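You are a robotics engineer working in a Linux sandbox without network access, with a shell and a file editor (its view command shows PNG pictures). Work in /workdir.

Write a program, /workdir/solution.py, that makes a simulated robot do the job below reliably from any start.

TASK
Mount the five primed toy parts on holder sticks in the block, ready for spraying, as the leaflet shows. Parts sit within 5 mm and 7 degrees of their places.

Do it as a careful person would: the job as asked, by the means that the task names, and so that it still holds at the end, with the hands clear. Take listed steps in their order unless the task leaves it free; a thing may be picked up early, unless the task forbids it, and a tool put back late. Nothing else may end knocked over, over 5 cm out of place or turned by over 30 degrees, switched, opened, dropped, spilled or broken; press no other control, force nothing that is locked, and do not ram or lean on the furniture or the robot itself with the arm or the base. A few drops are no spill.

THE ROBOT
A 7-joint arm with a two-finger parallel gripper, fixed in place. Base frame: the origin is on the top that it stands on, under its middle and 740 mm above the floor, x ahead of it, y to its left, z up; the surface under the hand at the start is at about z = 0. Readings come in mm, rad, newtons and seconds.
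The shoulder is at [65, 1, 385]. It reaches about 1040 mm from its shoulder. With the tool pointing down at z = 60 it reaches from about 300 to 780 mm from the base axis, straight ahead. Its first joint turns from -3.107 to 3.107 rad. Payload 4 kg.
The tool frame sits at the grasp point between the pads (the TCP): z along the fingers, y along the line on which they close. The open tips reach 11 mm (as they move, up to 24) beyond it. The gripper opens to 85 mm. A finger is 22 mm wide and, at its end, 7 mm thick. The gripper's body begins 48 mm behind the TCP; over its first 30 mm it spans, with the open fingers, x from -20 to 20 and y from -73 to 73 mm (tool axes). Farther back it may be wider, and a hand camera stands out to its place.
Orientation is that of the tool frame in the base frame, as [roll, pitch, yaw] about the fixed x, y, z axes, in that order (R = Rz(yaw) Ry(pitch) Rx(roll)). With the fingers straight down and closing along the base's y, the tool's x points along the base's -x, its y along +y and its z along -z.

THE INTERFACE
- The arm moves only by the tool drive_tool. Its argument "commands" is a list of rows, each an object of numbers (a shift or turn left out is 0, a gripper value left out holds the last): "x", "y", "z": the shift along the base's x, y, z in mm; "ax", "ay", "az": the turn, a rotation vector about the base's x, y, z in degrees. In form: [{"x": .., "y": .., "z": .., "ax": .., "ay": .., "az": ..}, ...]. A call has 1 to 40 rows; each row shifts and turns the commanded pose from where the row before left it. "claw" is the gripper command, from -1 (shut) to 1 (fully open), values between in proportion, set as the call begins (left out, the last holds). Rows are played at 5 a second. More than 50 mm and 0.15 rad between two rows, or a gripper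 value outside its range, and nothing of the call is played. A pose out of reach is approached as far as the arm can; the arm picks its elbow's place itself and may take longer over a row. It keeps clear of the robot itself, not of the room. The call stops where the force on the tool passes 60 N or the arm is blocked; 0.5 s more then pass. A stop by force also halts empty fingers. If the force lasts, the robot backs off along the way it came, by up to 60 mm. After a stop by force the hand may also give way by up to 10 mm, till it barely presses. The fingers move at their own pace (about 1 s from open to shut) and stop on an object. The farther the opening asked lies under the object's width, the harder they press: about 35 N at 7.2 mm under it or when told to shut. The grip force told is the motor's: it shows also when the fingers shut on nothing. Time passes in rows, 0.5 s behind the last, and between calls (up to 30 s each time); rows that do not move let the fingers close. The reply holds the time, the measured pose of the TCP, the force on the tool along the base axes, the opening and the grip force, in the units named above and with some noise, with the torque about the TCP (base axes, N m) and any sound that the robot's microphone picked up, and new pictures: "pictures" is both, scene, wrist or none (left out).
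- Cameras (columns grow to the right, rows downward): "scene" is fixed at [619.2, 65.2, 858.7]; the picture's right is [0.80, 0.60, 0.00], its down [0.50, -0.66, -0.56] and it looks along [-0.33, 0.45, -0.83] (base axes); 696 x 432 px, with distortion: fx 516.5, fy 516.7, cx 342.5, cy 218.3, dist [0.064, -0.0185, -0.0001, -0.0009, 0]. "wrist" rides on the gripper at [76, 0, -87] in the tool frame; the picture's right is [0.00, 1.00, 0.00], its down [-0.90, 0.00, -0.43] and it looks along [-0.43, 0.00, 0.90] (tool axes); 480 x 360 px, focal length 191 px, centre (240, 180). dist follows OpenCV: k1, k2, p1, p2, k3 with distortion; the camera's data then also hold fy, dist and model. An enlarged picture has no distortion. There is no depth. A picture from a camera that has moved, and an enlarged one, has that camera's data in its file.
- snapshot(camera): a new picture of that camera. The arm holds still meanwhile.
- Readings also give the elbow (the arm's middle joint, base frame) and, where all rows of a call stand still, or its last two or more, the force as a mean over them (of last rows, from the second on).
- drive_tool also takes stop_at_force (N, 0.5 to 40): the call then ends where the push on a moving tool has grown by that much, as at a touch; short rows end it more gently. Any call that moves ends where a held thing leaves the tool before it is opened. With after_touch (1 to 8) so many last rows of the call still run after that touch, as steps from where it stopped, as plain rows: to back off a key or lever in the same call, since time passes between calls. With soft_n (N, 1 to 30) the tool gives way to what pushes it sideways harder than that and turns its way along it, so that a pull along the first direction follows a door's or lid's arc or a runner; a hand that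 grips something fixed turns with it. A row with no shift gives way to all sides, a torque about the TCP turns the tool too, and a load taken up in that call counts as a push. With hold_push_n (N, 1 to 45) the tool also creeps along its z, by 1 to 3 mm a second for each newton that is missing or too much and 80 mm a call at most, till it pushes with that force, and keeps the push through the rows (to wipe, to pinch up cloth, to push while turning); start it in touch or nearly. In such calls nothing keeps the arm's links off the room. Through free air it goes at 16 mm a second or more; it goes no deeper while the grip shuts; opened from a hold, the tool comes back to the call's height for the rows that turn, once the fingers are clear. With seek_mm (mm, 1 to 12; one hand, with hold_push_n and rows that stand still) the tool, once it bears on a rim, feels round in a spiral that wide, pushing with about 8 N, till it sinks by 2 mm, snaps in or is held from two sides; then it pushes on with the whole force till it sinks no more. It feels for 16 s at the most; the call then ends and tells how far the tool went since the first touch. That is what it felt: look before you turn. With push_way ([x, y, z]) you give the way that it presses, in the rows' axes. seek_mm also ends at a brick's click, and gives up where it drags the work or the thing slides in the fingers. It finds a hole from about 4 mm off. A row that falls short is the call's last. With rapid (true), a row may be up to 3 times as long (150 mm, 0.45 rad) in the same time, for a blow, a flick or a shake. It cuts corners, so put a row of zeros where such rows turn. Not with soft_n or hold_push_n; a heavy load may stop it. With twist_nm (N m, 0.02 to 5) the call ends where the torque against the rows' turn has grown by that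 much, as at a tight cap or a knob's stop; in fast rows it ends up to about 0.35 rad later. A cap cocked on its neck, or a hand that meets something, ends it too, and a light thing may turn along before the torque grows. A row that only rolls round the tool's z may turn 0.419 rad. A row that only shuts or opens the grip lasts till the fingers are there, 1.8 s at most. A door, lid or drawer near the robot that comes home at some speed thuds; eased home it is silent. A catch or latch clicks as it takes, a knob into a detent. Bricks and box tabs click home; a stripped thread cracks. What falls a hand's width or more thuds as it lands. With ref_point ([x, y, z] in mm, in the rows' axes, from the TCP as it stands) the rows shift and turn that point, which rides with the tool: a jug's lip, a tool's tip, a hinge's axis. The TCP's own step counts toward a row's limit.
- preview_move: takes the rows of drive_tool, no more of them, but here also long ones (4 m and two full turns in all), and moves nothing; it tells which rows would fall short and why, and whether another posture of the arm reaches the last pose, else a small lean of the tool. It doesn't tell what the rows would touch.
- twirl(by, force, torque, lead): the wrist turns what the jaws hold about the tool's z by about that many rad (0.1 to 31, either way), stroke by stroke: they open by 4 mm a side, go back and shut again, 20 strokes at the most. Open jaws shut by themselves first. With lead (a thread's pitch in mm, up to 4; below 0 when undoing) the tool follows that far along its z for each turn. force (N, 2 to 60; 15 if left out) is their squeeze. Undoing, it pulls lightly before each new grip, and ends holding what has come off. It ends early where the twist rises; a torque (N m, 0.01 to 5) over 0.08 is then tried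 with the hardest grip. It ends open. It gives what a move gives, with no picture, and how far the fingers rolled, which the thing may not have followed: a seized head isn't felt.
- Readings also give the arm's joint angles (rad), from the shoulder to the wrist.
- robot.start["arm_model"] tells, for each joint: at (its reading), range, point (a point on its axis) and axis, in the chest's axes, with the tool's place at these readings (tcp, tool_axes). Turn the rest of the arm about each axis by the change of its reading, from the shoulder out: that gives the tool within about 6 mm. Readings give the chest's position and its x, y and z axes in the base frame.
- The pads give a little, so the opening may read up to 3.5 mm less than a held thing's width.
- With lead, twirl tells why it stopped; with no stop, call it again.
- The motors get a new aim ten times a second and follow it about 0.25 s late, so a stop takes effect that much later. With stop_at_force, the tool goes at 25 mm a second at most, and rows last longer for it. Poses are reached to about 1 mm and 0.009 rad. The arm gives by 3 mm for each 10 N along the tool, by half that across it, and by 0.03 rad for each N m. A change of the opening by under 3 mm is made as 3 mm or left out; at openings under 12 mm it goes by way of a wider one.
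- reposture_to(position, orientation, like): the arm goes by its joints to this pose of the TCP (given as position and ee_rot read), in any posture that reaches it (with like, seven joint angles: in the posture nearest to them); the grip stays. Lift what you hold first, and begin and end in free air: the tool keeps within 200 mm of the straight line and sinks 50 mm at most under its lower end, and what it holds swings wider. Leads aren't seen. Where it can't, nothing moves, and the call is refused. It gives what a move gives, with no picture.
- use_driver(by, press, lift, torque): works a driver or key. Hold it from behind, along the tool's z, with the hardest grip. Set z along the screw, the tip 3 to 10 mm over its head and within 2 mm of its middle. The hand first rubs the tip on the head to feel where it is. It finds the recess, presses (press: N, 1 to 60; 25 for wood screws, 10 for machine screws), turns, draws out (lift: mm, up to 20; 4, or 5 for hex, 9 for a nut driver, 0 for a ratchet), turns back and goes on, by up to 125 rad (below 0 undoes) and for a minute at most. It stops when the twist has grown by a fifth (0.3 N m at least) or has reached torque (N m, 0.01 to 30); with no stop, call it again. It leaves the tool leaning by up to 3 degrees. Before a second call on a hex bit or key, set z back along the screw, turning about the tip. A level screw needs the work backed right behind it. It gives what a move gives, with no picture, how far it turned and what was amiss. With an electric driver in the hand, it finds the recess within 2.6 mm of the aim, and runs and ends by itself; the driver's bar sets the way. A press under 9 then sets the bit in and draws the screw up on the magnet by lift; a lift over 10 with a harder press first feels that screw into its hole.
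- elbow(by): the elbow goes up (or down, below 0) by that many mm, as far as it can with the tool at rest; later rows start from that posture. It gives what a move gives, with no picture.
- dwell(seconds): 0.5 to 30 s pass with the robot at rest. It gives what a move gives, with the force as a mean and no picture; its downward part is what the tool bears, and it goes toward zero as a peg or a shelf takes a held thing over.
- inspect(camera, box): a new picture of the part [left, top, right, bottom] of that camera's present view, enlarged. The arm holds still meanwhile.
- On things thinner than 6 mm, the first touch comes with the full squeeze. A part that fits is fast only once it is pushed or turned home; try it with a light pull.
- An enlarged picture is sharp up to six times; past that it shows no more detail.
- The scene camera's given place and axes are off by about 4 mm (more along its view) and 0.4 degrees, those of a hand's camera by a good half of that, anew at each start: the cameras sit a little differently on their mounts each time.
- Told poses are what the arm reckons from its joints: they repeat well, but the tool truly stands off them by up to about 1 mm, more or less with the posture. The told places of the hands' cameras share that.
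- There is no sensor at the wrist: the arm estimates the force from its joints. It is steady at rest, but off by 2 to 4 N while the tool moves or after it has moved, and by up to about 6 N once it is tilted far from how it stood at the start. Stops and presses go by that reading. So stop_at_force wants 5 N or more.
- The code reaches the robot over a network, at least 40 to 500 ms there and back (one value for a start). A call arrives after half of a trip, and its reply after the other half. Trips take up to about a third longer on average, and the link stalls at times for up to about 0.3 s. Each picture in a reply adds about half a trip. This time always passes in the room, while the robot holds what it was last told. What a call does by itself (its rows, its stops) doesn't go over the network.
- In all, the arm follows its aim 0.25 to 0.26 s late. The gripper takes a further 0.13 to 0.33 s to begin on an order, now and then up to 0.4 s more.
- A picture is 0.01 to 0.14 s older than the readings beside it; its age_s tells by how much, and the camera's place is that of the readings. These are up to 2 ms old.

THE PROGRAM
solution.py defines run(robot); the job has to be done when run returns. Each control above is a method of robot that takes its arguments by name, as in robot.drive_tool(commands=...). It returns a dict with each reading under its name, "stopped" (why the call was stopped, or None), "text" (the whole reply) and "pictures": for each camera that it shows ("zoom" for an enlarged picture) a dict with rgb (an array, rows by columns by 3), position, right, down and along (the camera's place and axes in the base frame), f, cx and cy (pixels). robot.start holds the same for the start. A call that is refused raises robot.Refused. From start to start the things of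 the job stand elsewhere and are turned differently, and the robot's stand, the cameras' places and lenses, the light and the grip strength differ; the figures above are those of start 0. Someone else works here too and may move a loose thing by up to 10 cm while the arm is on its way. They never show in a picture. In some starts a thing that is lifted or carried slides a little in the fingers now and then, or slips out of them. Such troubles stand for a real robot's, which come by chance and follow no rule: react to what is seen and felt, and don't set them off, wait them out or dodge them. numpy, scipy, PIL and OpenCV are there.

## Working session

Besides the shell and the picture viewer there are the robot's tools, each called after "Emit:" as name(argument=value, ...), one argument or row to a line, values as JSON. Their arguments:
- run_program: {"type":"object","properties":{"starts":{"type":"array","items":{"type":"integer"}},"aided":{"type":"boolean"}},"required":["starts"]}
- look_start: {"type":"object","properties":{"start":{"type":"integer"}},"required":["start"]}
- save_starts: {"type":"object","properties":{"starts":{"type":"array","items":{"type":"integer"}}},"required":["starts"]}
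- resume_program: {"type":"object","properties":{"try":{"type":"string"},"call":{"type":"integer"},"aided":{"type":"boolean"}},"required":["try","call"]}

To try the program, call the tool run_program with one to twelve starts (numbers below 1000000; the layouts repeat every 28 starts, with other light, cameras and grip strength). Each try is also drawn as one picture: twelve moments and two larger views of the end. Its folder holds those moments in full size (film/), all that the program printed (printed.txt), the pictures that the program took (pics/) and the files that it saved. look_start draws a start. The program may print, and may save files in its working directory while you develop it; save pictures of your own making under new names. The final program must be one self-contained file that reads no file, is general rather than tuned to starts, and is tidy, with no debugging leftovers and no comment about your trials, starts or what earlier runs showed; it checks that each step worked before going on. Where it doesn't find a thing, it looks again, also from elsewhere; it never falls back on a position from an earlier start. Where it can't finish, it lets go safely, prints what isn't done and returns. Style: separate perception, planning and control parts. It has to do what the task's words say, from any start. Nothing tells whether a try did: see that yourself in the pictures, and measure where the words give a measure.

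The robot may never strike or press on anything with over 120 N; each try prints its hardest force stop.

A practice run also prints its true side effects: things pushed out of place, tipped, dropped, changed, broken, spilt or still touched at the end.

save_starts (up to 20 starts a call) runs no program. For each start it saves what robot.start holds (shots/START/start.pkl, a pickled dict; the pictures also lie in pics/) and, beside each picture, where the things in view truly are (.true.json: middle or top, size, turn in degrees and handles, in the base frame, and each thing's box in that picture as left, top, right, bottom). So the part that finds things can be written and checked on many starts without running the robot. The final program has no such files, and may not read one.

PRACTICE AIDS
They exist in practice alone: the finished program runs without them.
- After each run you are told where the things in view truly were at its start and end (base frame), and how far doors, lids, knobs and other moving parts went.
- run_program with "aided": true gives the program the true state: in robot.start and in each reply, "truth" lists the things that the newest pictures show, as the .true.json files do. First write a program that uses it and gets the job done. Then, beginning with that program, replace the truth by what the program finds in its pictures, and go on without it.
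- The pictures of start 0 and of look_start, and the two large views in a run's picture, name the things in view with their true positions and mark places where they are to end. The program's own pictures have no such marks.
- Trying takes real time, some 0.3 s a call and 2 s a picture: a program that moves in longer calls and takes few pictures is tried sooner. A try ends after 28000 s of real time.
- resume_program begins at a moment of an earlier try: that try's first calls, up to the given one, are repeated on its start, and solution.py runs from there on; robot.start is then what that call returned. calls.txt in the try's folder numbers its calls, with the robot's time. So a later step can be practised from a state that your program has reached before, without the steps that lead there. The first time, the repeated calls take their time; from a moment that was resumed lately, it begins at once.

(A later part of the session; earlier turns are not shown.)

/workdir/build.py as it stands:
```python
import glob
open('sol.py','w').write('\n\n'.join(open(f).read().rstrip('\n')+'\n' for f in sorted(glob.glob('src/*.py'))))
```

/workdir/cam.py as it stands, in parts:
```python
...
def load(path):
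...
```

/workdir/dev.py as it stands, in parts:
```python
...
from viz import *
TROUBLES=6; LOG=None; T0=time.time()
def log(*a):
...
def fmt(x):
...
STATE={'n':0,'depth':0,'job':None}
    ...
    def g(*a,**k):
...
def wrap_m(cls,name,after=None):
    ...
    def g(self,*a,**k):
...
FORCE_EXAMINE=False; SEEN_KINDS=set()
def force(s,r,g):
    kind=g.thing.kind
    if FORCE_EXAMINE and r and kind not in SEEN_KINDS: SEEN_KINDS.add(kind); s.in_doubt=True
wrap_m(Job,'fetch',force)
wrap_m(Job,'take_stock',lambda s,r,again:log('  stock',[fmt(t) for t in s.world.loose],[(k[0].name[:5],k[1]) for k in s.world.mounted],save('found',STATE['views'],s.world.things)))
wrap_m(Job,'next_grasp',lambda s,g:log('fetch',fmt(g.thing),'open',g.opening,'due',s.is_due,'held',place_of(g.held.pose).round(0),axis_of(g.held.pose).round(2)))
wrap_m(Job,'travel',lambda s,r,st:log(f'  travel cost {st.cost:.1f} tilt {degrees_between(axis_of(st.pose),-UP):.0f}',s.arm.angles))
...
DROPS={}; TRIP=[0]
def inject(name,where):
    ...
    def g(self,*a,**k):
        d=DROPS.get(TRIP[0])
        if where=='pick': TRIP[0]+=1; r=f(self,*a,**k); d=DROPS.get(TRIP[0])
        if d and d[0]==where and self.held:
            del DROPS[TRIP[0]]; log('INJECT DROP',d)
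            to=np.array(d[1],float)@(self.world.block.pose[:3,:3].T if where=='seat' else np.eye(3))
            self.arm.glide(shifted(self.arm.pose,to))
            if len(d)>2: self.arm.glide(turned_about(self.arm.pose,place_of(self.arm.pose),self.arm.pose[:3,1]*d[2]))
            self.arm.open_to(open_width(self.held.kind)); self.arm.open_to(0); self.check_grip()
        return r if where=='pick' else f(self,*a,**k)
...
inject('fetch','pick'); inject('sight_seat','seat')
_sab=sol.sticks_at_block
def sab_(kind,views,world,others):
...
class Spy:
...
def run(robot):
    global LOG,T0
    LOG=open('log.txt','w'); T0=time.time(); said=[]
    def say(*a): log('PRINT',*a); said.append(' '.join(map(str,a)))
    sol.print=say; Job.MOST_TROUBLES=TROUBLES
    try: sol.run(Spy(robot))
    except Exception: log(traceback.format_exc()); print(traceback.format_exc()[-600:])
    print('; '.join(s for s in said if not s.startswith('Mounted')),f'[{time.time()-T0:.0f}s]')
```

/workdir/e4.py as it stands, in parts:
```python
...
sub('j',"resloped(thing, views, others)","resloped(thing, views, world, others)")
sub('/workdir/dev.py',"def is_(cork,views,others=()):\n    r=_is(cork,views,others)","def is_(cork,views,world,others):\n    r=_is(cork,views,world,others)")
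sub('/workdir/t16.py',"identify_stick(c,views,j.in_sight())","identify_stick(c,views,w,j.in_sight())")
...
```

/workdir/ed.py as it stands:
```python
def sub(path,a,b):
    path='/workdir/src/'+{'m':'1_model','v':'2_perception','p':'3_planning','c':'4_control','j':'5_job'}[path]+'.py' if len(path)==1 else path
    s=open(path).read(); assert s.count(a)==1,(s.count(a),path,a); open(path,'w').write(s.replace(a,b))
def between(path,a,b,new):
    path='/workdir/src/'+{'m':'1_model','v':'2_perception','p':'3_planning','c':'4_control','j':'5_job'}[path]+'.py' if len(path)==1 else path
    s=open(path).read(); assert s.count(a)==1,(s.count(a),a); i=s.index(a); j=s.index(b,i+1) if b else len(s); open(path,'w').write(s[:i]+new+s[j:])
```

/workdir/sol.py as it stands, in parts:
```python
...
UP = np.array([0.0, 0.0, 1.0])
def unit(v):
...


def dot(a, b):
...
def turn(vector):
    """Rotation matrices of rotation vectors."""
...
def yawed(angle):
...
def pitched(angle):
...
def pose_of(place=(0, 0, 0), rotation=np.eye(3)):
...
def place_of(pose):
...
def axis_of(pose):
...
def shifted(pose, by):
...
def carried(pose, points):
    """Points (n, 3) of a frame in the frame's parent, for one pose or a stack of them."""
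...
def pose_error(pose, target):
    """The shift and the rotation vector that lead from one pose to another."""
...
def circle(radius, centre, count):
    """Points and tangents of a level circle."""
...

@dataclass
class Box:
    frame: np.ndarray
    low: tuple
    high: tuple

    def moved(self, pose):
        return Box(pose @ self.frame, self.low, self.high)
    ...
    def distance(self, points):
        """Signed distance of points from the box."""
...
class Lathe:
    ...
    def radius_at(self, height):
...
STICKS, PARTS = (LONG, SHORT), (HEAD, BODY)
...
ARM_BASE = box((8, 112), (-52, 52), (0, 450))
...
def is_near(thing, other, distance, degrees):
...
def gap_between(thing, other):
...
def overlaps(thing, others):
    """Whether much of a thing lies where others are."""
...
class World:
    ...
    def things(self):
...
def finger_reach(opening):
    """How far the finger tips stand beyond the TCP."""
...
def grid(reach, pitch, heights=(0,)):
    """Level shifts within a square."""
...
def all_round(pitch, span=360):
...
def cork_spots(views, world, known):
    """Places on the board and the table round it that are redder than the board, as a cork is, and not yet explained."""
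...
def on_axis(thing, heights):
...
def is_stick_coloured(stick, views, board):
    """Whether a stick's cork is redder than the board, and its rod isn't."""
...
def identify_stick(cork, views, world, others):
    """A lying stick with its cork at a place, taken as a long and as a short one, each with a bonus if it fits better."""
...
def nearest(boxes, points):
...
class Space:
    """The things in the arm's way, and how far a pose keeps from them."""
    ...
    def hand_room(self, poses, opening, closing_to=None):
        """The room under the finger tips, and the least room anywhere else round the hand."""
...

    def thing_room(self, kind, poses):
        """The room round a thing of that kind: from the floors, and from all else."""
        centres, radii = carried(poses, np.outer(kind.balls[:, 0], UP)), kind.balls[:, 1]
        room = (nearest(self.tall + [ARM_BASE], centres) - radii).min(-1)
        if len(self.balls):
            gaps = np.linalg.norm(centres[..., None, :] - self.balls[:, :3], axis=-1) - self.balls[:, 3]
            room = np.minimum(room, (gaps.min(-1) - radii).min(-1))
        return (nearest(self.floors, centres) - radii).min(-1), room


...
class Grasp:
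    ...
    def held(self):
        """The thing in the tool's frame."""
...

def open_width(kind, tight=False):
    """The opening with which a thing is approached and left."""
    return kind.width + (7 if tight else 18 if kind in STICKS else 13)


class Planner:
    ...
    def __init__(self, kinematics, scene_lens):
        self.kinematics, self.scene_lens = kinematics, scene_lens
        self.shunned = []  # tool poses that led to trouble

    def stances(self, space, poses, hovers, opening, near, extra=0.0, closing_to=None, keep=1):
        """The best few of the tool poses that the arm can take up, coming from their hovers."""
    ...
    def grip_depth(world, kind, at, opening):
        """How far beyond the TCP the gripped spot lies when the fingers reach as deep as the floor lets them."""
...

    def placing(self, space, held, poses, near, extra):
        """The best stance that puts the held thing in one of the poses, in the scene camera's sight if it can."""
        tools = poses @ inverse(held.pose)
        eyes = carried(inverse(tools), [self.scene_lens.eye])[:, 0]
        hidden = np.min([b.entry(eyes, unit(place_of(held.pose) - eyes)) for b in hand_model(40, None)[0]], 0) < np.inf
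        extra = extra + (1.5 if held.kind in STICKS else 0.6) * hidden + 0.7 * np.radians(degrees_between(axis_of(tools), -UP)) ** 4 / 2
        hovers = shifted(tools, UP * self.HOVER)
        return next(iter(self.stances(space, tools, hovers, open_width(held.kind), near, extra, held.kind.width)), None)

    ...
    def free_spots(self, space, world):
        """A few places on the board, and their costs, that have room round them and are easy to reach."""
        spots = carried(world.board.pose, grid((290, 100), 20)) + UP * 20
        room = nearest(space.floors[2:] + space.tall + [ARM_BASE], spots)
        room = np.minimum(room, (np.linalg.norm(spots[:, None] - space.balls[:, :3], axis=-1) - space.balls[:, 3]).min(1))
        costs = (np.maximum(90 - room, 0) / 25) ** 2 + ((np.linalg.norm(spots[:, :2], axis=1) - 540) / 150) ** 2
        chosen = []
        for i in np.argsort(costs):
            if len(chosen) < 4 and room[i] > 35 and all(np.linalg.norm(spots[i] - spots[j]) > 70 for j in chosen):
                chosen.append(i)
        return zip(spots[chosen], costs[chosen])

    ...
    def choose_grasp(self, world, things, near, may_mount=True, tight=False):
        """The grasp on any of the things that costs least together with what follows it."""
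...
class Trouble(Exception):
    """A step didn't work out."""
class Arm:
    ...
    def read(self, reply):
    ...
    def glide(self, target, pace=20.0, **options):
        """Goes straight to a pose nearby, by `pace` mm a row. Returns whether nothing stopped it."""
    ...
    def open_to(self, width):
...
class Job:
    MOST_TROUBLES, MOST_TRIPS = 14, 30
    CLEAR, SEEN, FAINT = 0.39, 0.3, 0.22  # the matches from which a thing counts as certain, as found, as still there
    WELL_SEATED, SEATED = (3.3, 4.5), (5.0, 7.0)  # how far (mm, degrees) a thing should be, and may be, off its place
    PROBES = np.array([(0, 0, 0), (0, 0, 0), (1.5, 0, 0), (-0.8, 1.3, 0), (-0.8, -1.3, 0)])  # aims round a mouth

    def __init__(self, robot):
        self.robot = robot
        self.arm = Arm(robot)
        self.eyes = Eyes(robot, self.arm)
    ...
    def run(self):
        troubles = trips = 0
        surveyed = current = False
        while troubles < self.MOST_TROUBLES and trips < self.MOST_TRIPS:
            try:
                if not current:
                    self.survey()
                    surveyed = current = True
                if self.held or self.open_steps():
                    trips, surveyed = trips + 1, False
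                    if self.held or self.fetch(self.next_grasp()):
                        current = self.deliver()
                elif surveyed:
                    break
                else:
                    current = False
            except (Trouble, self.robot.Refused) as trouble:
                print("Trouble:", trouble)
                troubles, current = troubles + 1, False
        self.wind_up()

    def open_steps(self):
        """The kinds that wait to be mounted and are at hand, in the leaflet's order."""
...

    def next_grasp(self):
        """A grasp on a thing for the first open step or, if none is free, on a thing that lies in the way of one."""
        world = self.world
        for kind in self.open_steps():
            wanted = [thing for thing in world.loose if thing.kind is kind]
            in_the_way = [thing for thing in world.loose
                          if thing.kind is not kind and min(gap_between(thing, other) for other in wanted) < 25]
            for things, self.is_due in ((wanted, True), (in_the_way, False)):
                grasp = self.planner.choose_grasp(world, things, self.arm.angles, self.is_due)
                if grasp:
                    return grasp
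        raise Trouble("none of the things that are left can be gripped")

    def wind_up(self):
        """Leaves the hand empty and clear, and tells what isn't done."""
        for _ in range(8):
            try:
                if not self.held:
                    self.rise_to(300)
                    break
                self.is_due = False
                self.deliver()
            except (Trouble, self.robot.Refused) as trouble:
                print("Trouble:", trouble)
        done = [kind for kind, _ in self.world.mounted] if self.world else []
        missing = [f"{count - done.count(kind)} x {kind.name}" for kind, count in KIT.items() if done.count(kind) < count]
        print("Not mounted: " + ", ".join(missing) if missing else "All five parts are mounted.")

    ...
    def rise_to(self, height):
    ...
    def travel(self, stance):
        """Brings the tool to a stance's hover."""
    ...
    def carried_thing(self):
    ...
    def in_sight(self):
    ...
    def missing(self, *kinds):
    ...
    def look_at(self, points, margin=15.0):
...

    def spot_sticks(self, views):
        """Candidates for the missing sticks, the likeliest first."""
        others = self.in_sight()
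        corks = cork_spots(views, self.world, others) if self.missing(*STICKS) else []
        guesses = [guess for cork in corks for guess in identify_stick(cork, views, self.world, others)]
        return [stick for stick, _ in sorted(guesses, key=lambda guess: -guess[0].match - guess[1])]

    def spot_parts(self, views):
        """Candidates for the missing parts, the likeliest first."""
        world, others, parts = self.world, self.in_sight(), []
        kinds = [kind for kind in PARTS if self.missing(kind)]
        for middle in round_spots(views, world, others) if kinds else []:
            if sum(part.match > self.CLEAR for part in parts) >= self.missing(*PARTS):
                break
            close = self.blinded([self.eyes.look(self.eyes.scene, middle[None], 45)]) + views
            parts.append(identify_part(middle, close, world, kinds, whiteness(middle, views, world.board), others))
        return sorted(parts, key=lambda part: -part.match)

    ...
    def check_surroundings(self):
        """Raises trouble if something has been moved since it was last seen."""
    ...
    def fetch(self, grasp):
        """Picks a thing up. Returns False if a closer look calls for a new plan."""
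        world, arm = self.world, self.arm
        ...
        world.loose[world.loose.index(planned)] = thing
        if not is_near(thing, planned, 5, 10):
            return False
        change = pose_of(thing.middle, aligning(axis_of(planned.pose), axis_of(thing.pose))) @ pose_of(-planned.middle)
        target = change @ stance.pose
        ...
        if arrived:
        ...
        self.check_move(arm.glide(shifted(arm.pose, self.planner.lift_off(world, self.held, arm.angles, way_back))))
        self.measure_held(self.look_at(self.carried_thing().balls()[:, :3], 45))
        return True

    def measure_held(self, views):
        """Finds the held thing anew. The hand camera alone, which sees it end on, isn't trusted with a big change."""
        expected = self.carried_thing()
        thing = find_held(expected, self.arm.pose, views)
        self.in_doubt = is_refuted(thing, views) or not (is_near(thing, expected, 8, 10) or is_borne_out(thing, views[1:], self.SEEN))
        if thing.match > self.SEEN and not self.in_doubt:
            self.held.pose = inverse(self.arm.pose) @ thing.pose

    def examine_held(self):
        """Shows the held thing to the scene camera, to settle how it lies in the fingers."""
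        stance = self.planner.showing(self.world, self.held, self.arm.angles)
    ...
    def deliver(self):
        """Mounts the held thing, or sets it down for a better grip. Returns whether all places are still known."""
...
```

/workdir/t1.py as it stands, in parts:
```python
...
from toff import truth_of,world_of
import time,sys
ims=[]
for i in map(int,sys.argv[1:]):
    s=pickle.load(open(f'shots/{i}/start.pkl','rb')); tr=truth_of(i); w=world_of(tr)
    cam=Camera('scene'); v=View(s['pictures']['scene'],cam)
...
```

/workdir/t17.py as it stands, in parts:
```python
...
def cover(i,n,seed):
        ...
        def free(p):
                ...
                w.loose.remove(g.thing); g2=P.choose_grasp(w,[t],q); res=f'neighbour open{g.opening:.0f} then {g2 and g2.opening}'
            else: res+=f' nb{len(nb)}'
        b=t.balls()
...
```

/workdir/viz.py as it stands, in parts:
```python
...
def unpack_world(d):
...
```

```bash
cd /workdir; grep -E "fetch|PRINT|INJECT|stock \[|identify_part|gone|set_down|mount |push False|stopped|DOUBT" runs/028_start5/log.txt | cut -c1-250 | sed -n 7,200p | grep -v "stock \[.long"
```

```text
  135 fetch long @[382.8 252.6  25.4]t90.5m0.52s4.0 open 26.0 due True held [57.  0. 57.] [-0.82  0.   -0.57]
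  158 INJECT DROP ('pick', (0, 0, 0))
  162 PRINT Trouble: the long stick has left the fingers
  186 fetch long @[478.1 253.1  23.3]t88.4m0.45s3.5 open 26.0 due True held [59.  0. 56.] [-0.85  0.   -0.52]
  210 mount 2 
  250 fetch long @[286.8 252.1  25.5]t90.2m0.54s4.0 open 26.0 due True held [48.  0. 62.] [-0.77  0.   -0.64]
  275 mount 1 
  314 fetch long @[398.8 259.3  21.3]t91.2m0.47s4.0 open 26.0 due True held [45.  0. 46.] [-0.88  0.   -0.48]
  336 INJECT DROP ('pick', (0, 0, 0))
  340 PRINT Trouble: the long stick has left the fingers
  407   stock ['short@[333.4 290.4  23.1]t87.2m0.47s4.0', 'short@[429.9 290.8  23. ]t87.1m0.44s4.0', 'body@[507.4 785.1  28.9]t0.1m0.72s3.0', 'body@[382.3 725.9  28.7]t0.4m0.69s4.0', 'head@[384.6 652.9  27.6]t1.7m0.63s4.0', 'head@[513.6 527.2  27.8]t
  411 fetch long @[392.3 282.   21.8]t92.5m0.48s4.0 open 26.0 due True held [34.  0. 61.] [-0.68 -0.   -0.74]
  446 mount 0 
  508 fetch short@[333.4 290.4  23.1]t87.2m0.47s4.0 open 26.0 due True held [27.  0. 42.] [-0.79 -0.   -0.61]
  537 mount 1 
  585 fetch short@[429.9 290.8  23. ]t87.1m0.44s4.0 open 26.0 due True held [27.  0. 42.] [-0.79 -0.   -0.61]
  608 INJECT DROP ('pick', (0, 0, 0))
  610 PRINT Trouble: the short stick has left the fingers
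  666   stock ['body@[507.3 785.2  28.8]t0.1m0.72s3.0', 'body@[382.3 726.   28.7]t0.3m0.69s4.0', 'head@[384.6 653.   27.4]t2.1m0.64s4.0', 'head@[513.7 527.3  27.8]t0.5m0.56s3.4', 'head@[437.6 448.7  27.6]t0.8m0.57s4.7', 'short@[407.9 303.   19.2]t85.
  669 fetch short@[407.9 303.   19.2]t85.4m0.49s4.0 open 26.0 due True held [26.  0. 53.] [-0.71  0.   -0.7 ]
  694 mount 0 
  725 fetch body@[382.3 726.   28.7]t0.3m0.69s4.0 open 53.875 due True held [ 9.  0. 29.] [-0.5  -0.   -0.86]
  732     identify_part body@[382.8 725.3  29.4]t0.0m0.76s1.5  o094_identify_part
  743 mount 1 
  779 fetch body@[507.3 785.2  28.8]t0.1m0.72s3.0 open 53.875 due True held [-13.  -0.  26.] [ 0.77  0.   -0.64]
  790     identify_part body@[507.1 785.2  28.6]t0.0m0.72s1.2  o103_identify_part
  803 INJECT DROP ('pick', (0, 0, 0))
  807 PRINT Trouble: the body has left the fingers
  824     identify_part body@[414.9 717.6  28.7]t0.0m0.73s5.0  o114_identify_part
  824   stock ['head@[384.5 653.1  27.4]t4.2m0.63s4.0', 'head@[513.5 527.2  27.6]t0.3m0.57s3.4', 'head@[437.5 448.6  27.8]t0.9m0.56s4.8', 'body@[414.9 717.6  28.7]t0.0m0.73s5.0'] [('short', 1), ('body', 1), ('long ', 2), ('long ', 1), ('long ', 0), (
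  825 fetch body@[414.9 717.6  28.7]t0.0m0.73s5.0 open 53.875 due True held [ 8.  0. 29.] [-0.5   0.   -0.87]
  831     identify_part body@[415.2 717.   29.5]t0.0m0.75s1.8  o117_identify_part
  844 mount 0 
  885 fetch head@[437.5 448.6  27.8]t0.9m0.56s4.8 open 58.0 due True held [ 3. -0. 27.] [-0.16  0.01 -0.99]
  893     identify_part head@[437.8 449.2  27.8]t0.0m0.81s1.5  o126_identify_part
  905 mount 2 
  936 fetch head@[513.5 527.2  27.6]t0.3m0.57s3.4 open 58.0 due True held [-3. -0. 28.] [ 0.17  0.01 -0.98]
  941     gone? True head@[513.5 527.2  27.6]t0.3m0.57s3.4 [[-0.02, 1.0], [-0.03, 0.77]] o134_gone
  941 PRINT Trouble: a head isn't where it was
  958     identify_part head@[482.6 578.5  27.6]t0.0m0.66s5.0  o143_identify_part
  959   stock ['head@[384.5 653.   27.4]t6.4m0.66s4.0', 'head@[482.6 578.5  27.6]t0.0m0.66s5.0'] [('short', 1), ('long ', 2), ('short', 0), ('body', 1), ('body', 0), ('head', 2), ('long ', 1), ('long ', 0)] o144_found
  960 fetch head@[482.6 578.5  27.6]t0.0m0.66s5.0 open 58.0 due True held [-3.  0. 28.] [ 0.17  0.   -0.98]
  967     identify_part head@[482.5 578.5  27.7]t0.0m0.81s1.6  o146_identify_part
  981 INJECT DROP ('pick', (0, 0, 0))
  985 PRINT Trouble: the head has left the fingers
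 1006     identify_part head@[403.4 583.6  30.8]t49.9m0.62s5.0  o155_identify_part
 1006   stock ['head@[384.5 653.1  27.4]t7.5m0.65s4.0', 'head@[403.4 583.6  30.8]t49.9m0.62s5.0'] [('short', 1), ('long ', 2), ('short', 0), ('body', 1), ('body', 0), ('head', 2), ('long ', 1), ('long ', 0)] o156_found
 1007 fetch head@[384.5 653.1  27.4]t7.5m0.65s4.0 open 58.0 due True held [ 5.  0. 27.] [-0.3  -0.   -0.95]
 1018     identify_part head@[384.9 652.8  28.1]t0.0m0.75s2.0  o158_identify_part
 1030 mount 1 
 1042     gone? True head@[403.4 583.6  30.8]t49.9m0.62s5.0 [[0.0, 0.0], [0.16, 1.0]] o160_gone
 1042 PRINT Trouble: a head isn't where it was
 1065     identify_part head@[402.4 594.8  27.9]t0.0m0.61s5.0  o168_identify_part
 1065   stock ['head@[402.4 594.8  27.9]t0.0m0.61s5.0'] [('short', 1), ('long ', 2), ('short', 0), ('body', 1), ('body', 0), ('head', 2), ('long ', 1), ('long ', 0)] o169_found
 1065 mount 1 
 1101 fetch head@[402.4 594.8  27.9]t0.0m0.61s5.0 open 58.0 due True held [ 0.  0. 26.] [ 0.  0. -1.]
 1106     identify_part head@[402.4 594.9  28.1]t0.0m0.75s1.8  o177_identify_part
 1111 PRINT Trouble: the grip on the head failed at an opening of 58 mm
 1120   stock ['head@[402.2 594.7  27.6]t1.3m0.58s4.0'] [('short', 1), ('long ', 2), ('short', 0), ('long ', 1), ('body', 1), ('body', 0), ('head', 2), ('head', 1), ('long ', 0)] o185_found
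 1121 fetch head@[402.2 594.7  27.6]t1.3m0.58s4.0 open 58.0 due True held [-0.  0. 26.] [ 0.01 -0.02 -1.  ]
 1126     identify_part head@[402.2 595.   28. ]t0.0m0.80s1.6  o187_identify_part
 1136 mount 0 
 1177   stock [] [('short', 1), ('long ', 2), ('short', 0), ('long ', 1), ('long ', 0), ('body', 1), ('body', 0), ('head', 2), ('head', 1), ('head', 0)] o201_found
 1177 PRINT All five parts are mounted.
```

```bash
cd /workdir; grep -E "^ (110[1-9]|111[0-2]) " runs/028_start5/log.txt | cut -c1-250; grep -n -A1 -E "drive_tool" runs/028_start5/calls.txt | awk -F'[ .:]+' '$2>=560 && $2<=575' | cut -c1-260 | head -12; sed -n 555,580p runs/028_start5/calls.txt | cut -c1-200
```

```text
 1101     follow head@[301.9 474.7 146.3]t0.1m0.72s1.8 moved [-0.1  0.2  0.3] 0.1deg per view [[0.81, 1.0], [0.61, 0.83]] o175_follow
 1101   book head 1 True [-0.1  0.2  0.3] 0.1
 1101 fetch head@[402.4 594.8  27.9]t0.0m0.61s5.0 open 58.0 due True held [ 0.  0. 26.] [ 0.  0. -1.]
 1102    #555 drive_tool t867 [302.4, 478.3, 219.4] open 58.1 F [0.9, -1.0, 0.2]  
 1104   travel cost 0.2 tilt 0 [ 1.04  1.23 -0.03  0.74  0.03  1.17  0.25]
 1106     follow head@[402.4 594.9  28.1]t0.2m0.75s1.8 moved [0.  0.1 0.2] 0.2deg per view [[0.77, 1.0], [0.73, 0.82]] o176_follow
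 1106     identify_part head@[402.4 594.9  28.1]t0.0m0.75s1.8  o177_identify_part
 1110    #567 drive_tool t880 [402.7, 594.4, 39.2] open 64.0 F [-1.2, 0.6, -0.7]  
 1111 PRINT Trouble: the grip on the head failed at an opening of 58 mm
 1111 survey
 1111    #569 drive_tool t882 [402.3, 594.2, 93.4] open 64.0 F [0.9, 1.6, -0.8]  
325-325 568.7 s inspect
562:562 873.0 s drive_tool
563:563 875.4 s drive_tool
564:564 876.4 s drive_tool
565:565 877.5 s drive_tool
566:566 878.5 s drive_tool
567:567 879.5 s drive_tool
568:568 880.9 s drive_tool
569:569 881.7 s drive_tool
555 867.4 s drive_tool
556 869.3 s reposture_to
557 870.8 s reposture_to
558 871.0 s snapshot
559 871.1 s inspect
560 871.4 s inspect
561 871.6 s inspect
562 873.0 s drive_tool
563 875.4 s drive_tool
564 876.4 s drive_tool
565 877.5 s drive_tool
566 878.5 s drive_tool
567 879.5 s drive_tool
568 880.9 s drive_tool
569 881.7 s drive_tool
570 887.1 s reposture_to
571 887.3 s inspect
572 887.5 s inspect
573 887.7 s inspect
574 887.8 s inspect
575 888.0 s inspect
576 888.2 s inspect
577 888.7 s inspect
578 888.9 s inspect
579 891.5 s drive_tool
580 894.3 s reposture_to
```

```bash
cd /workdir; cat > e5.py <<'EOF'
from ed import *
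sub('p','''def open_width(kind, tight=False):''','''@dataclass
class Push:
    stance: Stance
    shift: np.ndarray


def open_width(kind, tight=False):''')
sub('p',"        self.shunned = []  # tool poses that led to trouble\n","        self.shunned = []  # tool poses that led to trouble\n        self.pushed = []  # places from which pushes have begun\n")
sub('p','''    def placing(self, space''','''    def push_lines(self, space, thing):
        """Ways to push a lying thing: cost, start and shift. The cost is low if that would give it room all round."""
        kind, axis, balls = thing.kind, axis_of(thing.pose), thing.balls()
        middle, along = kind.length / 2, unit(axis * [1, 1, 0])
        lines = [(kind.waist + 1, way, 0.0, 42) for way in circle(1, 0, 12)[0]]
        if kind in STICKS:
            lines = [(0, along, 0.0, 20), (kind.length, -along, 0.0, 20)] + [
                (height, side * np.cross(UP, along), 12 * (height - middle) / kind.length ** 2, 21 + kind.radius_at(height))
                for height in np.linspace(8, kind.length - 8, 5) for side in (-1, 1)]
        for (height, way, swing, lead), length in product(lines, (12, 25, 40)):
            shares = (1 + swing * (kind.balls[:, 0] - middle)) / (1 + swing * (height - middle))
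            path = balls[:, :3] + np.linspace(0.25, 1, 4)[:, None, None] * np.outer(shares, way * length)
            rooms = np.minimum(space.ball_room(path), space.floors[2].distance(path)) - balls[:, 3]
            astray = np.maximum(space.mid_board.distance(path[-1]) - 65, 0).max()
            start = on_axis(thing, [height])[0] - way * lead
            tried = sum(np.linalg.norm(start - place) < 10 for place in self.pushed)
            cost = (20 - np.minimum(rooms[-1], 20).mean()) / 2 + max(-rooms.min(), 0) / 2 + astray / 4 + 4 * tried
            yield cost, start, way * (length + 6)

    def choose_push(self, world, thing, near):
        """A push with the shut fingers that frees a thing which can't be gripped where it lies."""
        space, tilts = Space(world, [thing]), np.radians(grid(50, 25))
        starts, poses, shifts, costs = [], [], [], []
        for cost, start, shift in self.push_lines(space, thing):
            square = yawed(np.arctan2(shift[1], shift[0])) @ all_round(90) @ pitched(np.pi)
            at = pose_of(start, (turn(tilts)[:, None] @ square).reshape(-1, 3, 3))
            pose = shifted(at, -axis_of(at) * self.grip_depth(world, thing.kind, at, 0)[:, None])
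            rooms = [space.hand_room(shifted(pose, shift * share), 0) for share in (0.5, 1)]
            usable = np.min(rooms, (0, 1)) > 1
            poses += list(pose[usable])
            costs += list(cost + 3 * np.repeat(dot(tilts, tilts), 4)[usable])
            starts, shifts = starts + [start] * usable.sum(), shifts + [shift] * usable.sum()
        if poses:
            poses = np.array(poses)
            for stance in self.stances(Space(world), poses, shifted(poses, UP * self.HOVER), 0, near, costs):
                chosen = np.where((poses == stance.pose).all((1, 2)), costs, np.inf).argmin()
                self.pushed.append(starts[chosen])
                return Push(stance, shifts[chosen])

    def placing(self, space''')
sub('p','''    def thing_room(self, kind, poses):''','''    def ball_room(self, points):
        """How far points are from the turned things and the saddles."""
        return (np.linalg.norm(points[..., None, :] - self.balls[:, :3], axis=-1) - self.balls[:, 3]).min(-1, initial=1e3)

    def thing_room(self, kind, poses):''')
between('p',"        room = (nearest(self.tall + [ARM_BASE], centres) - radii).min(-1)","\n\n@dataclass\nclass Stance",'''        room = np.minimum(nearest(self.tall + [ARM_BASE], centres), self.ball_room(centres))
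        return (nearest(self.floors, centres) - radii).min(-1), (room - radii).min(-1)
''')
sub('p','''        room = nearest(space.floors[2:] + space.tall + [ARM_BASE], spots)
        room = np.minimum(room, (np.linalg.norm(spots[:, None] - space.balls[:, :3], axis=-1) - space.balls[:, 3]).min(1))
''','''        room = np.minimum(nearest(space.floors[2:] + space.tall + [ARM_BASE], spots), space.ball_room(spots))
''')
between('j',"                    if self.held or self.fetch(self.next_grasp()):","                elif surveyed:",'''                    current = self.deliver() if self.held else self.take_on_next()
''')
between('j',"    def next_grasp(self):","    def wind_up",'''    def take_on_next(self):
        """Begins the first open step: fetches a thing for it or, where none can be gripped, one that lies in the way,
        or else pushes one free. Returns whether all places are still known."""
        world = self.world
        for kind in self.open_steps():
            wanted = [thing for thing in world.loose if thing.kind is kind]
            in_the_way = [thing for thing in world.loose
                          if thing.kind is not kind and min(gap_between(thing, other) for other in wanted) < 25]
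            for things, self.is_due in ((wanted, True), (in_the_way, False)):
                grasp = self.planner.choose_grasp(world, things, self.arm.angles, self.is_due)
                if grasp:
                    self.fetch(grasp)
                    return True
            for thing in wanted if len(self.planner.pushed) < self.MOST_PUSHES else []:
                push = self.planner.choose_push(world, thing, self.arm.angles)
                if push:
                    self.nudge(push)
                    return False
        raise Trouble("none of the things that are left can be gripped")

''')
sub('j',"MOST_TROUBLES, MOST_TRIPS = 14, 30","MOST_TROUBLES, MOST_TRIPS, MOST_PUSHES = 16, 70, 10")
sub('j','"""Picks a thing up. Returns False if a closer look calls for a new plan."""','"""Picks a thing up, unless a closer look calls for a new plan."""')
sub('j',"        if not is_near(thing, planned, 5, 10):\n            return False\n","        if not is_near(thing, planned, 5, 10):\n            return\n")
sub('j',"""        self.measure_held(self.look_at(self.carried_thing().balls()[:, :3], 45))
        return True
""","""        self.measure_held(self.look_at(self.carried_thing().balls()[:, :3], 45))

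    def nudge(self, push):
        \"\"\"Pushes a thing along with the shut fingers, as far as it goes easily.\"\"\"
        arm = self.arm
        arm.open_to(0)
        self.travel(push.stance)
        self.check_surroundings()
        if arm.glide(push.stance.pose, pace=5, stop_at_force=12):
            arm.glide(shifted(push.stance.pose, push.shift), pace=2, stop_at_force=8)
            arm.glide(shifted(arm.pose, -3 * unit(push.shift)))
        self.rise_to(push.stance.hover[2, 3])
""")
between('j',"    def spot_sticks(self, views):","    def spot_parts",'''    def spot_sticks(self, views):
        """Candidates for the missing sticks, the likeliest first."""
        world, others, guesses, clear = self.world, self.in_sight(), [], []
        for cork in cork_spots(views, world, others):
            if len(clear) >= self.missing(*STICKS):
                break
            guesses += identify_stick(cork, views, world, others)
            stick = max(guesses[-2:], key=lambda guess: guess[0].match + guess[1])[0]
            if stick.match > self.CLEAR and is_stick_coloured(stick, views, world.board) and not overlaps(stick, clear):
                clear.append(stick)
        return [stick for stick, _ in sorted(guesses, key=lambda guess: -guess[0].match - guess[1])]

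''')
sub('/workdir/dev.py',"wrap_m(Job,'next_grasp',lambda s,g:log('fetch',fmt(g.thing),'open',g.opening,'due',s.is_due,'held',place_of(g.held.pose).round(0),axis_of(g.held.pose).round(2)))",
"""_fetch=Job.fetch
def fetch_(s,g):
    log('fetch',fmt(g.thing),'open',g.opening,'due',s.is_due,'held',place_of(g.held.pose).round(0),axis_of(g.held.pose).round(2)); return _fetch(s,g)
Job.fetch=fetch_
wrap_m(Job,'nudge',lambda s,r,p:log('NUDGE',place_of(p.stance.pose).round(0),axis_of(p.stance.pose).round(2),p.shift.round(0)))
wrap_m(Arm,'settle',lambda s,r,t:r or log('  UNSETTLED',pose_error(s.pose,t),s.force,s.angles))""")
sub('/workdir/dev.py',"if FORCE_EXAMINE and r and","if FORCE_EXAMINE and s.held and")
s=open('/workdir/t18.py').read()
s=s[:s.index('ims=[]')]+'''import time
for i in range(4):
    T=time.time(); p=P.choose_push(w,t,q); print(p and (round(p.stance.cost,1),place_of(p.stance.pose),axis_of(p.stance.pose),p.stance.pose[:3,1],p.shift,P.pushed[-1]),time.time()-T)
'''
open('/workdir/t18.py','w').write(s)
sub('/workdir/t17.py',"            else: res+=f' nb{len(nb)}'","            else:\n                pu=P.choose_push(w,t,q); res+=f' nb{len(nb)} push {pu and (round(pu.stance.cost,1),pu.shift.round(0))}'")
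EOF
python3 e5.py && python3 build.py; export OMP_NUM_THREADS=1; python3 t18.py runs/028_start4/o133_stock.pkl | tail -4 | cut -c1-300; (timeout 560 python3 t17.py 10 2 > o1.txt 2>&1 &); timeout 560 python3 t17.py 10 20 13 | grep NONE; grep NONE o1.txt
```

```text
(np.float64(8.1), array([390.43, 287.65,  78.44]), array([-0., -0., -1.]), array([ 0.84, -0.54,  0.  ]), array([ -9.78, -15.11,   0.  ]), array([390.43, 287.65,  14.01])) 4.137223958969116
(np.float64(8.2), array([345.34, 264.01,  72.44]), array([ 0., -0., -1.]), array([0.54, 0.84, 0.  ]), array([15.11, -9.78,  0.  ]), array([345.34, 264.01,  16.77])) 3.646690845489502
(np.float64(9.2), array([354.25, 277.77,  78.44]), array([-0., -0., -1.]), array([ 0.84, -0.54,  0.  ]), array([15.11, -9.78,  0.  ]), array([354.25, 277.77,  14.91])) 3.7906298637390137
(np.float64(9.7), array([346.94, 250.25,  41.16]), array([-0.42,  0.  , -0.91]), array([-0.76,  0.54,  0.35]), array([15.11, -9.78,  0.  ]), array([336.43, 250.25,  18.62])) 3.618568181991577
20 head [35. -7. 21.] yaw123 blockgap-0 NONE nb0 push (np.float64(1.5), array([ 0., 31.,  0.])) 4s
13 short [-164.  -81.    7.] yaw179 blockgap69 NONE nb0 push (np.float64(4.5), array([-18.,   1.,  -0.])) 5s
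2 body [288. -65.  20.] yaw13 blockgap160 NONE nb1 push (np.float64(13.6), array([ 16., -27.,   0.])) 5s
2 body [333. -70.  20.] yaw16 blockgap205 NONE nb1 push (np.float64(19.2), array([ 9., 16.,  0.])) 5s
```

```bash
cd /workdir; cat > e6.py <<'EOF'
from ed import *
sub('p',"            usable = np.min(rooms, (0, 1)) > 1\n","            tips = carried(pose, [UP * finger_reach(0)])[:, 0]\n            usable = (np.min(rooms, (0, 1)) > 1) & (tips[:, 2] < start[2] + 6)\n")
EOF
python3 e6.py && python3 build.py; export OMP_NUM_THREADS=1; python3 t18.py runs/028_start4/o133_stock.pkl | tail -4 | cut -c1-300; grep -n "INJECT" runs/028_start4/log.txt; grep -E "^ +6(09|1[0-9]) " runs/028_start4/log.txt | cut -c1-150
```

```text
(np.float64(9.7), array([346.94, 250.25,  41.16]), array([-0.42,  0.  , -0.91]), array([-0.76,  0.54,  0.35]), array([15.11, -9.78,  0.  ]), array([336.43, 250.25,  18.62])) 3.79947829246521
(np.float64(10.2), array([396.23, 238.13,  41.66]), array([-0.  ,  0.42, -0.91]), array([ 0.84, -0.49, -0.23]), array([-15.11,   9.78,  -0.  ]), array([396.23, 250.6 ,  14.91])) 3.639664888381958
(np.float64(11.8), array([372.12, 193.92,  41.66]), array([-0.42, -0.  , -0.91]), array([ 0.49,  0.84, -0.23]), array([-15.11,   9.78,  -0.  ]), array([363.11, 193.92,  22.33])) 3.6624364852905273
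(np.float64(13.7), array([346.94, 250.25,  41.16]), array([-0.42,  0.  , -0.91]), array([-0.76,  0.54,  0.35]), array([15.11, -9.78,  0.  ]), array([336.43, 250.25,  18.62])) 4.609288692474365
38:  166 INJECT DROP ('pick', (0, 0, 0))
97:  350 INJECT DROP ('pick', (0, 0, 0))
166:  609 INJECT DROP ('pick', (0, 0, 0))
  609     find_held short@[372.1 243.3  86.3]t84.3m0.63s0.9 moved [-0.9  0.2 -0.4] 1.3deg per view [[0.4, 0.17], [0.68, 0.69]] o075_find_held
  609 INJECT DROP ('pick', (0, 0, 0))
  612    #275 drive_tool t496 [374.2, 248.8, 108.1] open 26.4 F [-0.4, 0.3, -0.2]  
  613    #276 drive_tool t498 [374.2, 248.8, 108.1] open 0.0 F [-0.4, 0.3, -0.2]  
  613 PRINT Trouble: the short stick has left the fingers
  613 survey
  613    #277 drive_tool t499 [374.2, 248.8, 108.1] open 26.0 F [-0.4, 0.4, -0.2]  
  617   travel cost 0.6 tilt 12 [ 1.08  0.36 -0.02  1.59  0.23  1.11 -1.22]
```

```bash
cd /workdir; python3 - <<'EOF'
from ed import *
sub('/workdir/dev.py',"    try: sol.run(Spy(robot))\n","""    try:
        spy=Spy(robot)
        if RESUME:
            now=spy.start; spy.start=pickle.load(open(f'/workdir/shots/{RESUME[0]}/start.pkl','rb')); j=Job(spy); j.arm.read(now)
            d=pickle.load(open('/workdir/runs/'+RESUME[1],'rb')); j.world=unpack_world(d['world']); j.calibrated=True
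            j.eyes.wrist.pose,j.eyes.scene.pose=d['views'][0]['cam'][1],d['views'][1]['cam'][1]
            for k in j.world.mounted: j.mountings[k]=1
            j.run()
        else: sol.run(spy)
""")
sub('/workdir/dev.py',"TROUBLES=6;","TROUBLES=6; RESUME=None;")
EOF
cat > solution.py <<'EOF'
import sys; sys.path.insert(0,'/workdir')
import dev
from dev import run
dev.TROUBLES=6
dev.RESUME=(4,'028_start4/o076_stock.pkl')
dev.Job.MOST_TRIPS=9
EOF
python3 -c "import solution"
```

```text
(no output)
```

Emit:
resume_program(
  try="028_start4",
  call=276,
)

```text
start 4: the program ran to its end; ended at 752 s after 191 calls; force stops 0; side effects: none; picture: runs/029_start4/film.png
truly, at the start (base frame, mm): stick block middle [398.0, 327.0, 32.0], turned 3.0 degrees; long holder stick middle [479.0, 173.0, 25.0], turned 179.0 degrees; long holder stick middle [383.0, 175.0, 25.0], turned 179.0 degrees; long holder stick middle [287.0, 177.0, 25.0], turned 179.0 degrees; short holder stick middle [431.0, 193.0, 25.0], turned 179.0 degrees; short holder stick middle [335.0, 195.0, 25.0], turned 179.0 degrees; primed toy head middle [256.0, 611.0, 34.0], turned 165.0 degrees; primed toy head middle [368.0, 420.0, 34.0], turned -3.0 degrees; primed toy head middle [372.0, 675.0, 34.0], turned -16.0 degrees; primed toy body middle [469.0, 474.0, 37.0], turned 74.0 degrees; primed toy body middle [284.0, 512.0, 37.0], turned -87.0 degrees; work board middle [383.0, 385.0, 12.0], turned 89.0 degrees; spraying stand leaflet middle [78.0, 385.0, 133.0], turned 101.0 degrees
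truly, at the end (base frame, mm): stick block middle [398.0, 327.0, 32.0], turned 3.0 degrees; long holder stick middle [467.0, 352.0, 87.0], turned -164.0 degrees; long holder stick middle [327.0, 346.0, 87.0], turned -94.0 degrees; long holder stick middle [397.0, 349.0, 87.0], turned -149.0 degrees; short holder stick middle [364.0, 303.0, 68.0], turned -95.0 degrees; short holder stick middle [434.0, 306.0, 68.0], turned -89.0 degrees; primed toy head middle [256.0, 611.0, 34.0], turned 165.0 degrees; primed toy head middle [368.0, 420.0, 34.0], turned -3.0 degrees; primed toy head middle [372.0, 675.0, 34.0], turned -16.0 degrees; primed toy body middle [434.0, 307.0, 117.0], turned 102.0 degrees; primed toy body middle [285.0, 506.0, 37.0], turned -89.0 degrees; spraying stand leaflet middle [78.0, 385.0, 133.0], turned 101.0 degrees; work board middle [383.0, 385.0, 12.0], turned 89.0 degrees
Not mounted: 1 x body, 3 x head [236s]
```

```bash
cd /workdir; grep -E "fetch|PRINT|NUDGE|stick \[|set_down|mount |push|stopped|DOUBT|UNSET|board" runs/029_start4/log.txt | cut -c1-230; grep -E "^ +2(1[5-9]|2|3)[0-9]* " runs/029_start4/log.txt | cut -c1-200 | tail
```

```text
    5   board [0. 0. 0.] 0.79 o001_stock.pkl
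    9     stick [421. 205.  23.] long @[416.2 237.6  19.9]t86.2m0.46s3.0 short@[416.  237.6  19. ]t85.4m0.45s4.0 bonus -0.07
   10     stick [416. 136.  23.] long @[395.5 162.   19.6]t86.6m0.50s4.0 short@[395.5 162.   19.5]t86.5m0.45s4.0 bonus 0.18
   11 fetch long @[395.5 162.   19.6]t86.6m0.50s4.0 open 26.0 due True held [45.  0. 49.] [-0.88 -0.   -0.48]
   30 mount 0 
   56   push True foot-seat [0.2 0.6 0.1] F [1.6, -0.4, 3.6]
   67 fetch short@[416.  237.6  19. ]t85.4m0.45s4.0 open 26.0 due True held [24.  0. 29.] [-0.97  0.   -0.25]
   84 set_down 
  108   board [-0.1  0.   0. ] 0.79 o023_stock.pkl
  112 fetch short@[388.5 549.3  17.6]t84.1m0.44s4.0 open 26.0 due True held [32. -0. 45.] [-0.86 -0.   -0.51]
  127 mount 0 
  150   push True foot-seat [-0.1 -0.1  0. ] F [-1.4, 3.6, 0.1]
  158 fetch body@[469.2 475.5  29.3]t0.6m0.68s4.0 open 53.875 due True held [-0.  0. 26.] [ 0.01 -0.   -1.  ]
  178 mount 1 
  199   push True foot-seat [-0.3  0.2  0.9] F [-0.2, -1.5, -0.9]
  206 fetch body@[283.4 514.   28.8]t0.9m0.60s4.0 open 53.875 due True held [-0. -0. 27.] [ 0.02  0.   -1.  ]
  223 set_down 
  236 PRINT Not mounted: 1 x body, 3 x head
  217    #177 drive_tool t734 [283.7, 513.8, 38.8] open 40.0 F [-0.6, -0.6, -1.0]  
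  223     find_held body@[363.9 510.6  96.5]t0.3m0.58s1.1 moved [0.3 0.1 0. ] 0.2deg per view [[0.54, 0.65], [0.64, 0.48]] o054_find_held
  223 wind_up
  223 set_down 
  225   travel cost 1.7 tilt 1 [ 1.16  0.93  0.01  1.46 -0.03  0.73  0.64]
  229     find_held body@[284.3 509.2  84. ]t0.6m0.58s1.2 moved [ 0.2  0.1 -0.7] 0.4deg per view [[0.55, 0.69], [0.62, 0.49]] o055_find_held
  234    #189 drive_tool t748 [284.2, 507.5, 39.2] open 53.6 F [-1.3, -0.1, -0.5]  
  236 PRINT Not mounted: 1 x body, 3 x head
```

```bash
cd /workdir; python3 - <<'EOF'
from ed import *
sub('/workdir/dev.py',"_sab=sol.sticks_at_block","""FORCE_PUSH=False
_cg=Planner.choose_grasp
def cg_(s,w,things,near,may_mount=True,tight=False):
    if FORCE_PUSH and STATE.get('dropped') and len(things)<=1 and things and things[0].kind is STATE['dropped']: return None
    if FORCE_PUSH and STATE.get('dropped') and not may_mount: return None
    return _cg(s,w,things,near,may_mount,tight)
Planner.choose_grasp=cg_
wrap_m(Job,'nudge',lambda s,r,p:STATE.pop('dropped',None))
_sab=sol.sticks_at_block""")
sub('/workdir/dev.py',"log('INJECT DROP',d)","log('INJECT DROP',d); STATE['dropped']=self.held.kind")
EOF
cat > solution.py <<'EOF'
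import sys; sys.path.insert(0,'/workdir')
import dev
from dev import run
dev.TROUBLES=12; dev.FORCE_PUSH=True
dev.DROPS.update({k:('pick',(0,0,0)) for k in (2,6,9,13)})
EOF
python3 -c "import solution"
```

```text
(no output)
```

Emit:
run_program(
  starts=[9,10],
)

```text
start 9: the program ran to its end; ended at 1137 s after 682 calls; force stops 0; side effects: none; picture: runs/030_start9/film.png
truly, at the start (base frame, mm): stick block middle [418.0, 586.0, 32.0], turned -96.0 degrees; long holder stick middle [422.0, 171.0, 25.0], turned 180.0 degrees; long holder stick middle [326.0, 172.0, 25.0], turned 180.0 degrees; long holder stick middle [230.0, 172.0, 25.0], turned 180.0 degrees; short holder stick middle [374.0, 190.0, 25.0], turned 180.0 degrees; short holder stick middle [278.0, 191.0, 25.0], turned 180.0 degrees; primed toy head middle [431.0, 310.0, 34.0], turned 151.0 degrees; primed toy head middle [237.0, 634.0, 34.0], turned 65.0 degrees; primed toy head middle [322.0, 650.0, 34.0], turned 75.0 degrees; primed toy body middle [418.0, 405.0, 37.0], turned -90.0 degrees; primed toy body middle [227.0, 434.0, 37.0], turned -42.0 degrees; spraying stand leaflet middle [25.0, 435.0, 133.0], turned 87.0 degrees; work board middle [323.0, 382.0, 12.0], turned 90.0 degrees
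truly, at the end (base frame, mm): stick block middle [420.0, 585.0, 32.0], turned -96.0 degrees; long holder stick middle [449.0, 653.0, 87.0], turned -123.0 degrees; long holder stick middle [442.0, 582.0, 87.0], turned -43.0 degrees; long holder stick middle [435.0, 513.0, 87.0], turned -105.0 degrees; short holder stick middle [401.0, 622.0, 68.0], turned -125.0 degrees; short holder stick middle [395.0, 553.0, 68.0], turned 80.0 degrees; primed toy head middle [448.0, 652.0, 152.0], turned -27.0 degrees; primed toy head middle [441.0, 582.0, 152.0], turned 88.0 degrees; primed toy head middle [314.0, 692.0, 29.0], turned -43.0 degrees; primed toy body middle [396.0, 553.0, 116.0], turned 143.0 degrees; primed toy body middle [401.0, 622.0, 117.0], turned -101.0 degrees; work board middle [327.0, 381.0, 12.0], turned 90.0 degrees; spraying stand leaflet middle [25.0, 435.0, 133.0], turned 87.0 degrees
Trouble: the long stick has left the fingers; Trouble: the short stick has left the fingers; Trouble: the body has left the fingers; Trouble: a move fell short (None); Trouble: the head has left the fingers; Trouble: none of the things that are left can be gripped; Trouble: none of the things that are left can be gripped; Trouble: none of the things that are left can be gripped; Trouble: none of the things that are left can be gripped; Trouble: none of the things that are left can be gripped; Trouble: none of the things that are left can be gripped; Trouble: none of the things that are left can be gripped; Not mounted: 1 x head [992s]

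start 10: the program ran to its end; ended at 925 s after 751 calls; force stops 0; side effects: none; picture: runs/030_start10/film.png
truly, at the start (base frame, mm): stick block middle [402.0, 350.0, 32.0], turned 83.0 degrees; long holder stick middle [529.0, 158.0, 25.0], turned 179.0 degrees; long holder stick middle [433.0, 160.0, 25.0], turned 179.0 degrees; long holder stick middle [337.0, 162.0, 25.0], turned 179.0 degrees; short holder stick middle [481.0, 178.0, 25.0], turned 179.0 degrees; short holder stick middle [385.0, 180.0, 25.0], turned 179.0 degrees; primed toy head middle [547.0, 615.0, 34.0], turned -155.0 degrees; primed toy head middle [478.0, 708.0, 34.0], turned 44.0 degrees; primed toy head middle [299.0, 515.0, 34.0], turned 12.0 degrees; primed toy body middle [523.0, 402.0, 37.0], turned 46.0 degrees; primed toy body middle [416.0, 500.0, 37.0], turned -58.0 degrees; work board middle [434.0, 370.0, 12.0], turned 89.0 degrees; spraying stand leaflet middle [121.0, 359.0, 133.0], turned 88.0 degrees
truly, at the end (base frame, mm): stick block middle [403.0, 350.0, 32.0], turned 83.0 degrees; long holder stick middle [380.0, 352.0, 87.0], turned -154.0 degrees; long holder stick middle [389.0, 422.0, 87.0], turned -136.0 degrees; long holder stick middle [373.0, 282.0, 87.0], turned -4.0 degrees; short holder stick middle [420.0, 313.0, 68.0], turned 102.0 degrees; short holder stick middle [428.0, 382.0, 68.0], turned -66.0 degrees; primed toy head middle [379.0, 353.0, 152.0], turned 36.0 degrees; primed toy head middle [373.0, 283.0, 152.0], turned -136.0 degrees; primed toy head middle [389.0, 422.0, 152.0], turned -27.0 degrees; primed toy body middle [428.0, 382.0, 117.0], turned 17.0 degrees; primed toy body middle [421.0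, 313.0, 117.0], turned 86.0 degrees; work board middle [434.0, 370.0, 12.0], turned 89.0 degrees; spraying stand leaflet middle [121.0, 359.0, 133.0], turned 88.0 degrees
Trouble: the long stick has left the fingers; Trouble: the short stick has left the fingers; Trouble: the body has left the fingers; All five parts are mounted. [881s]
```

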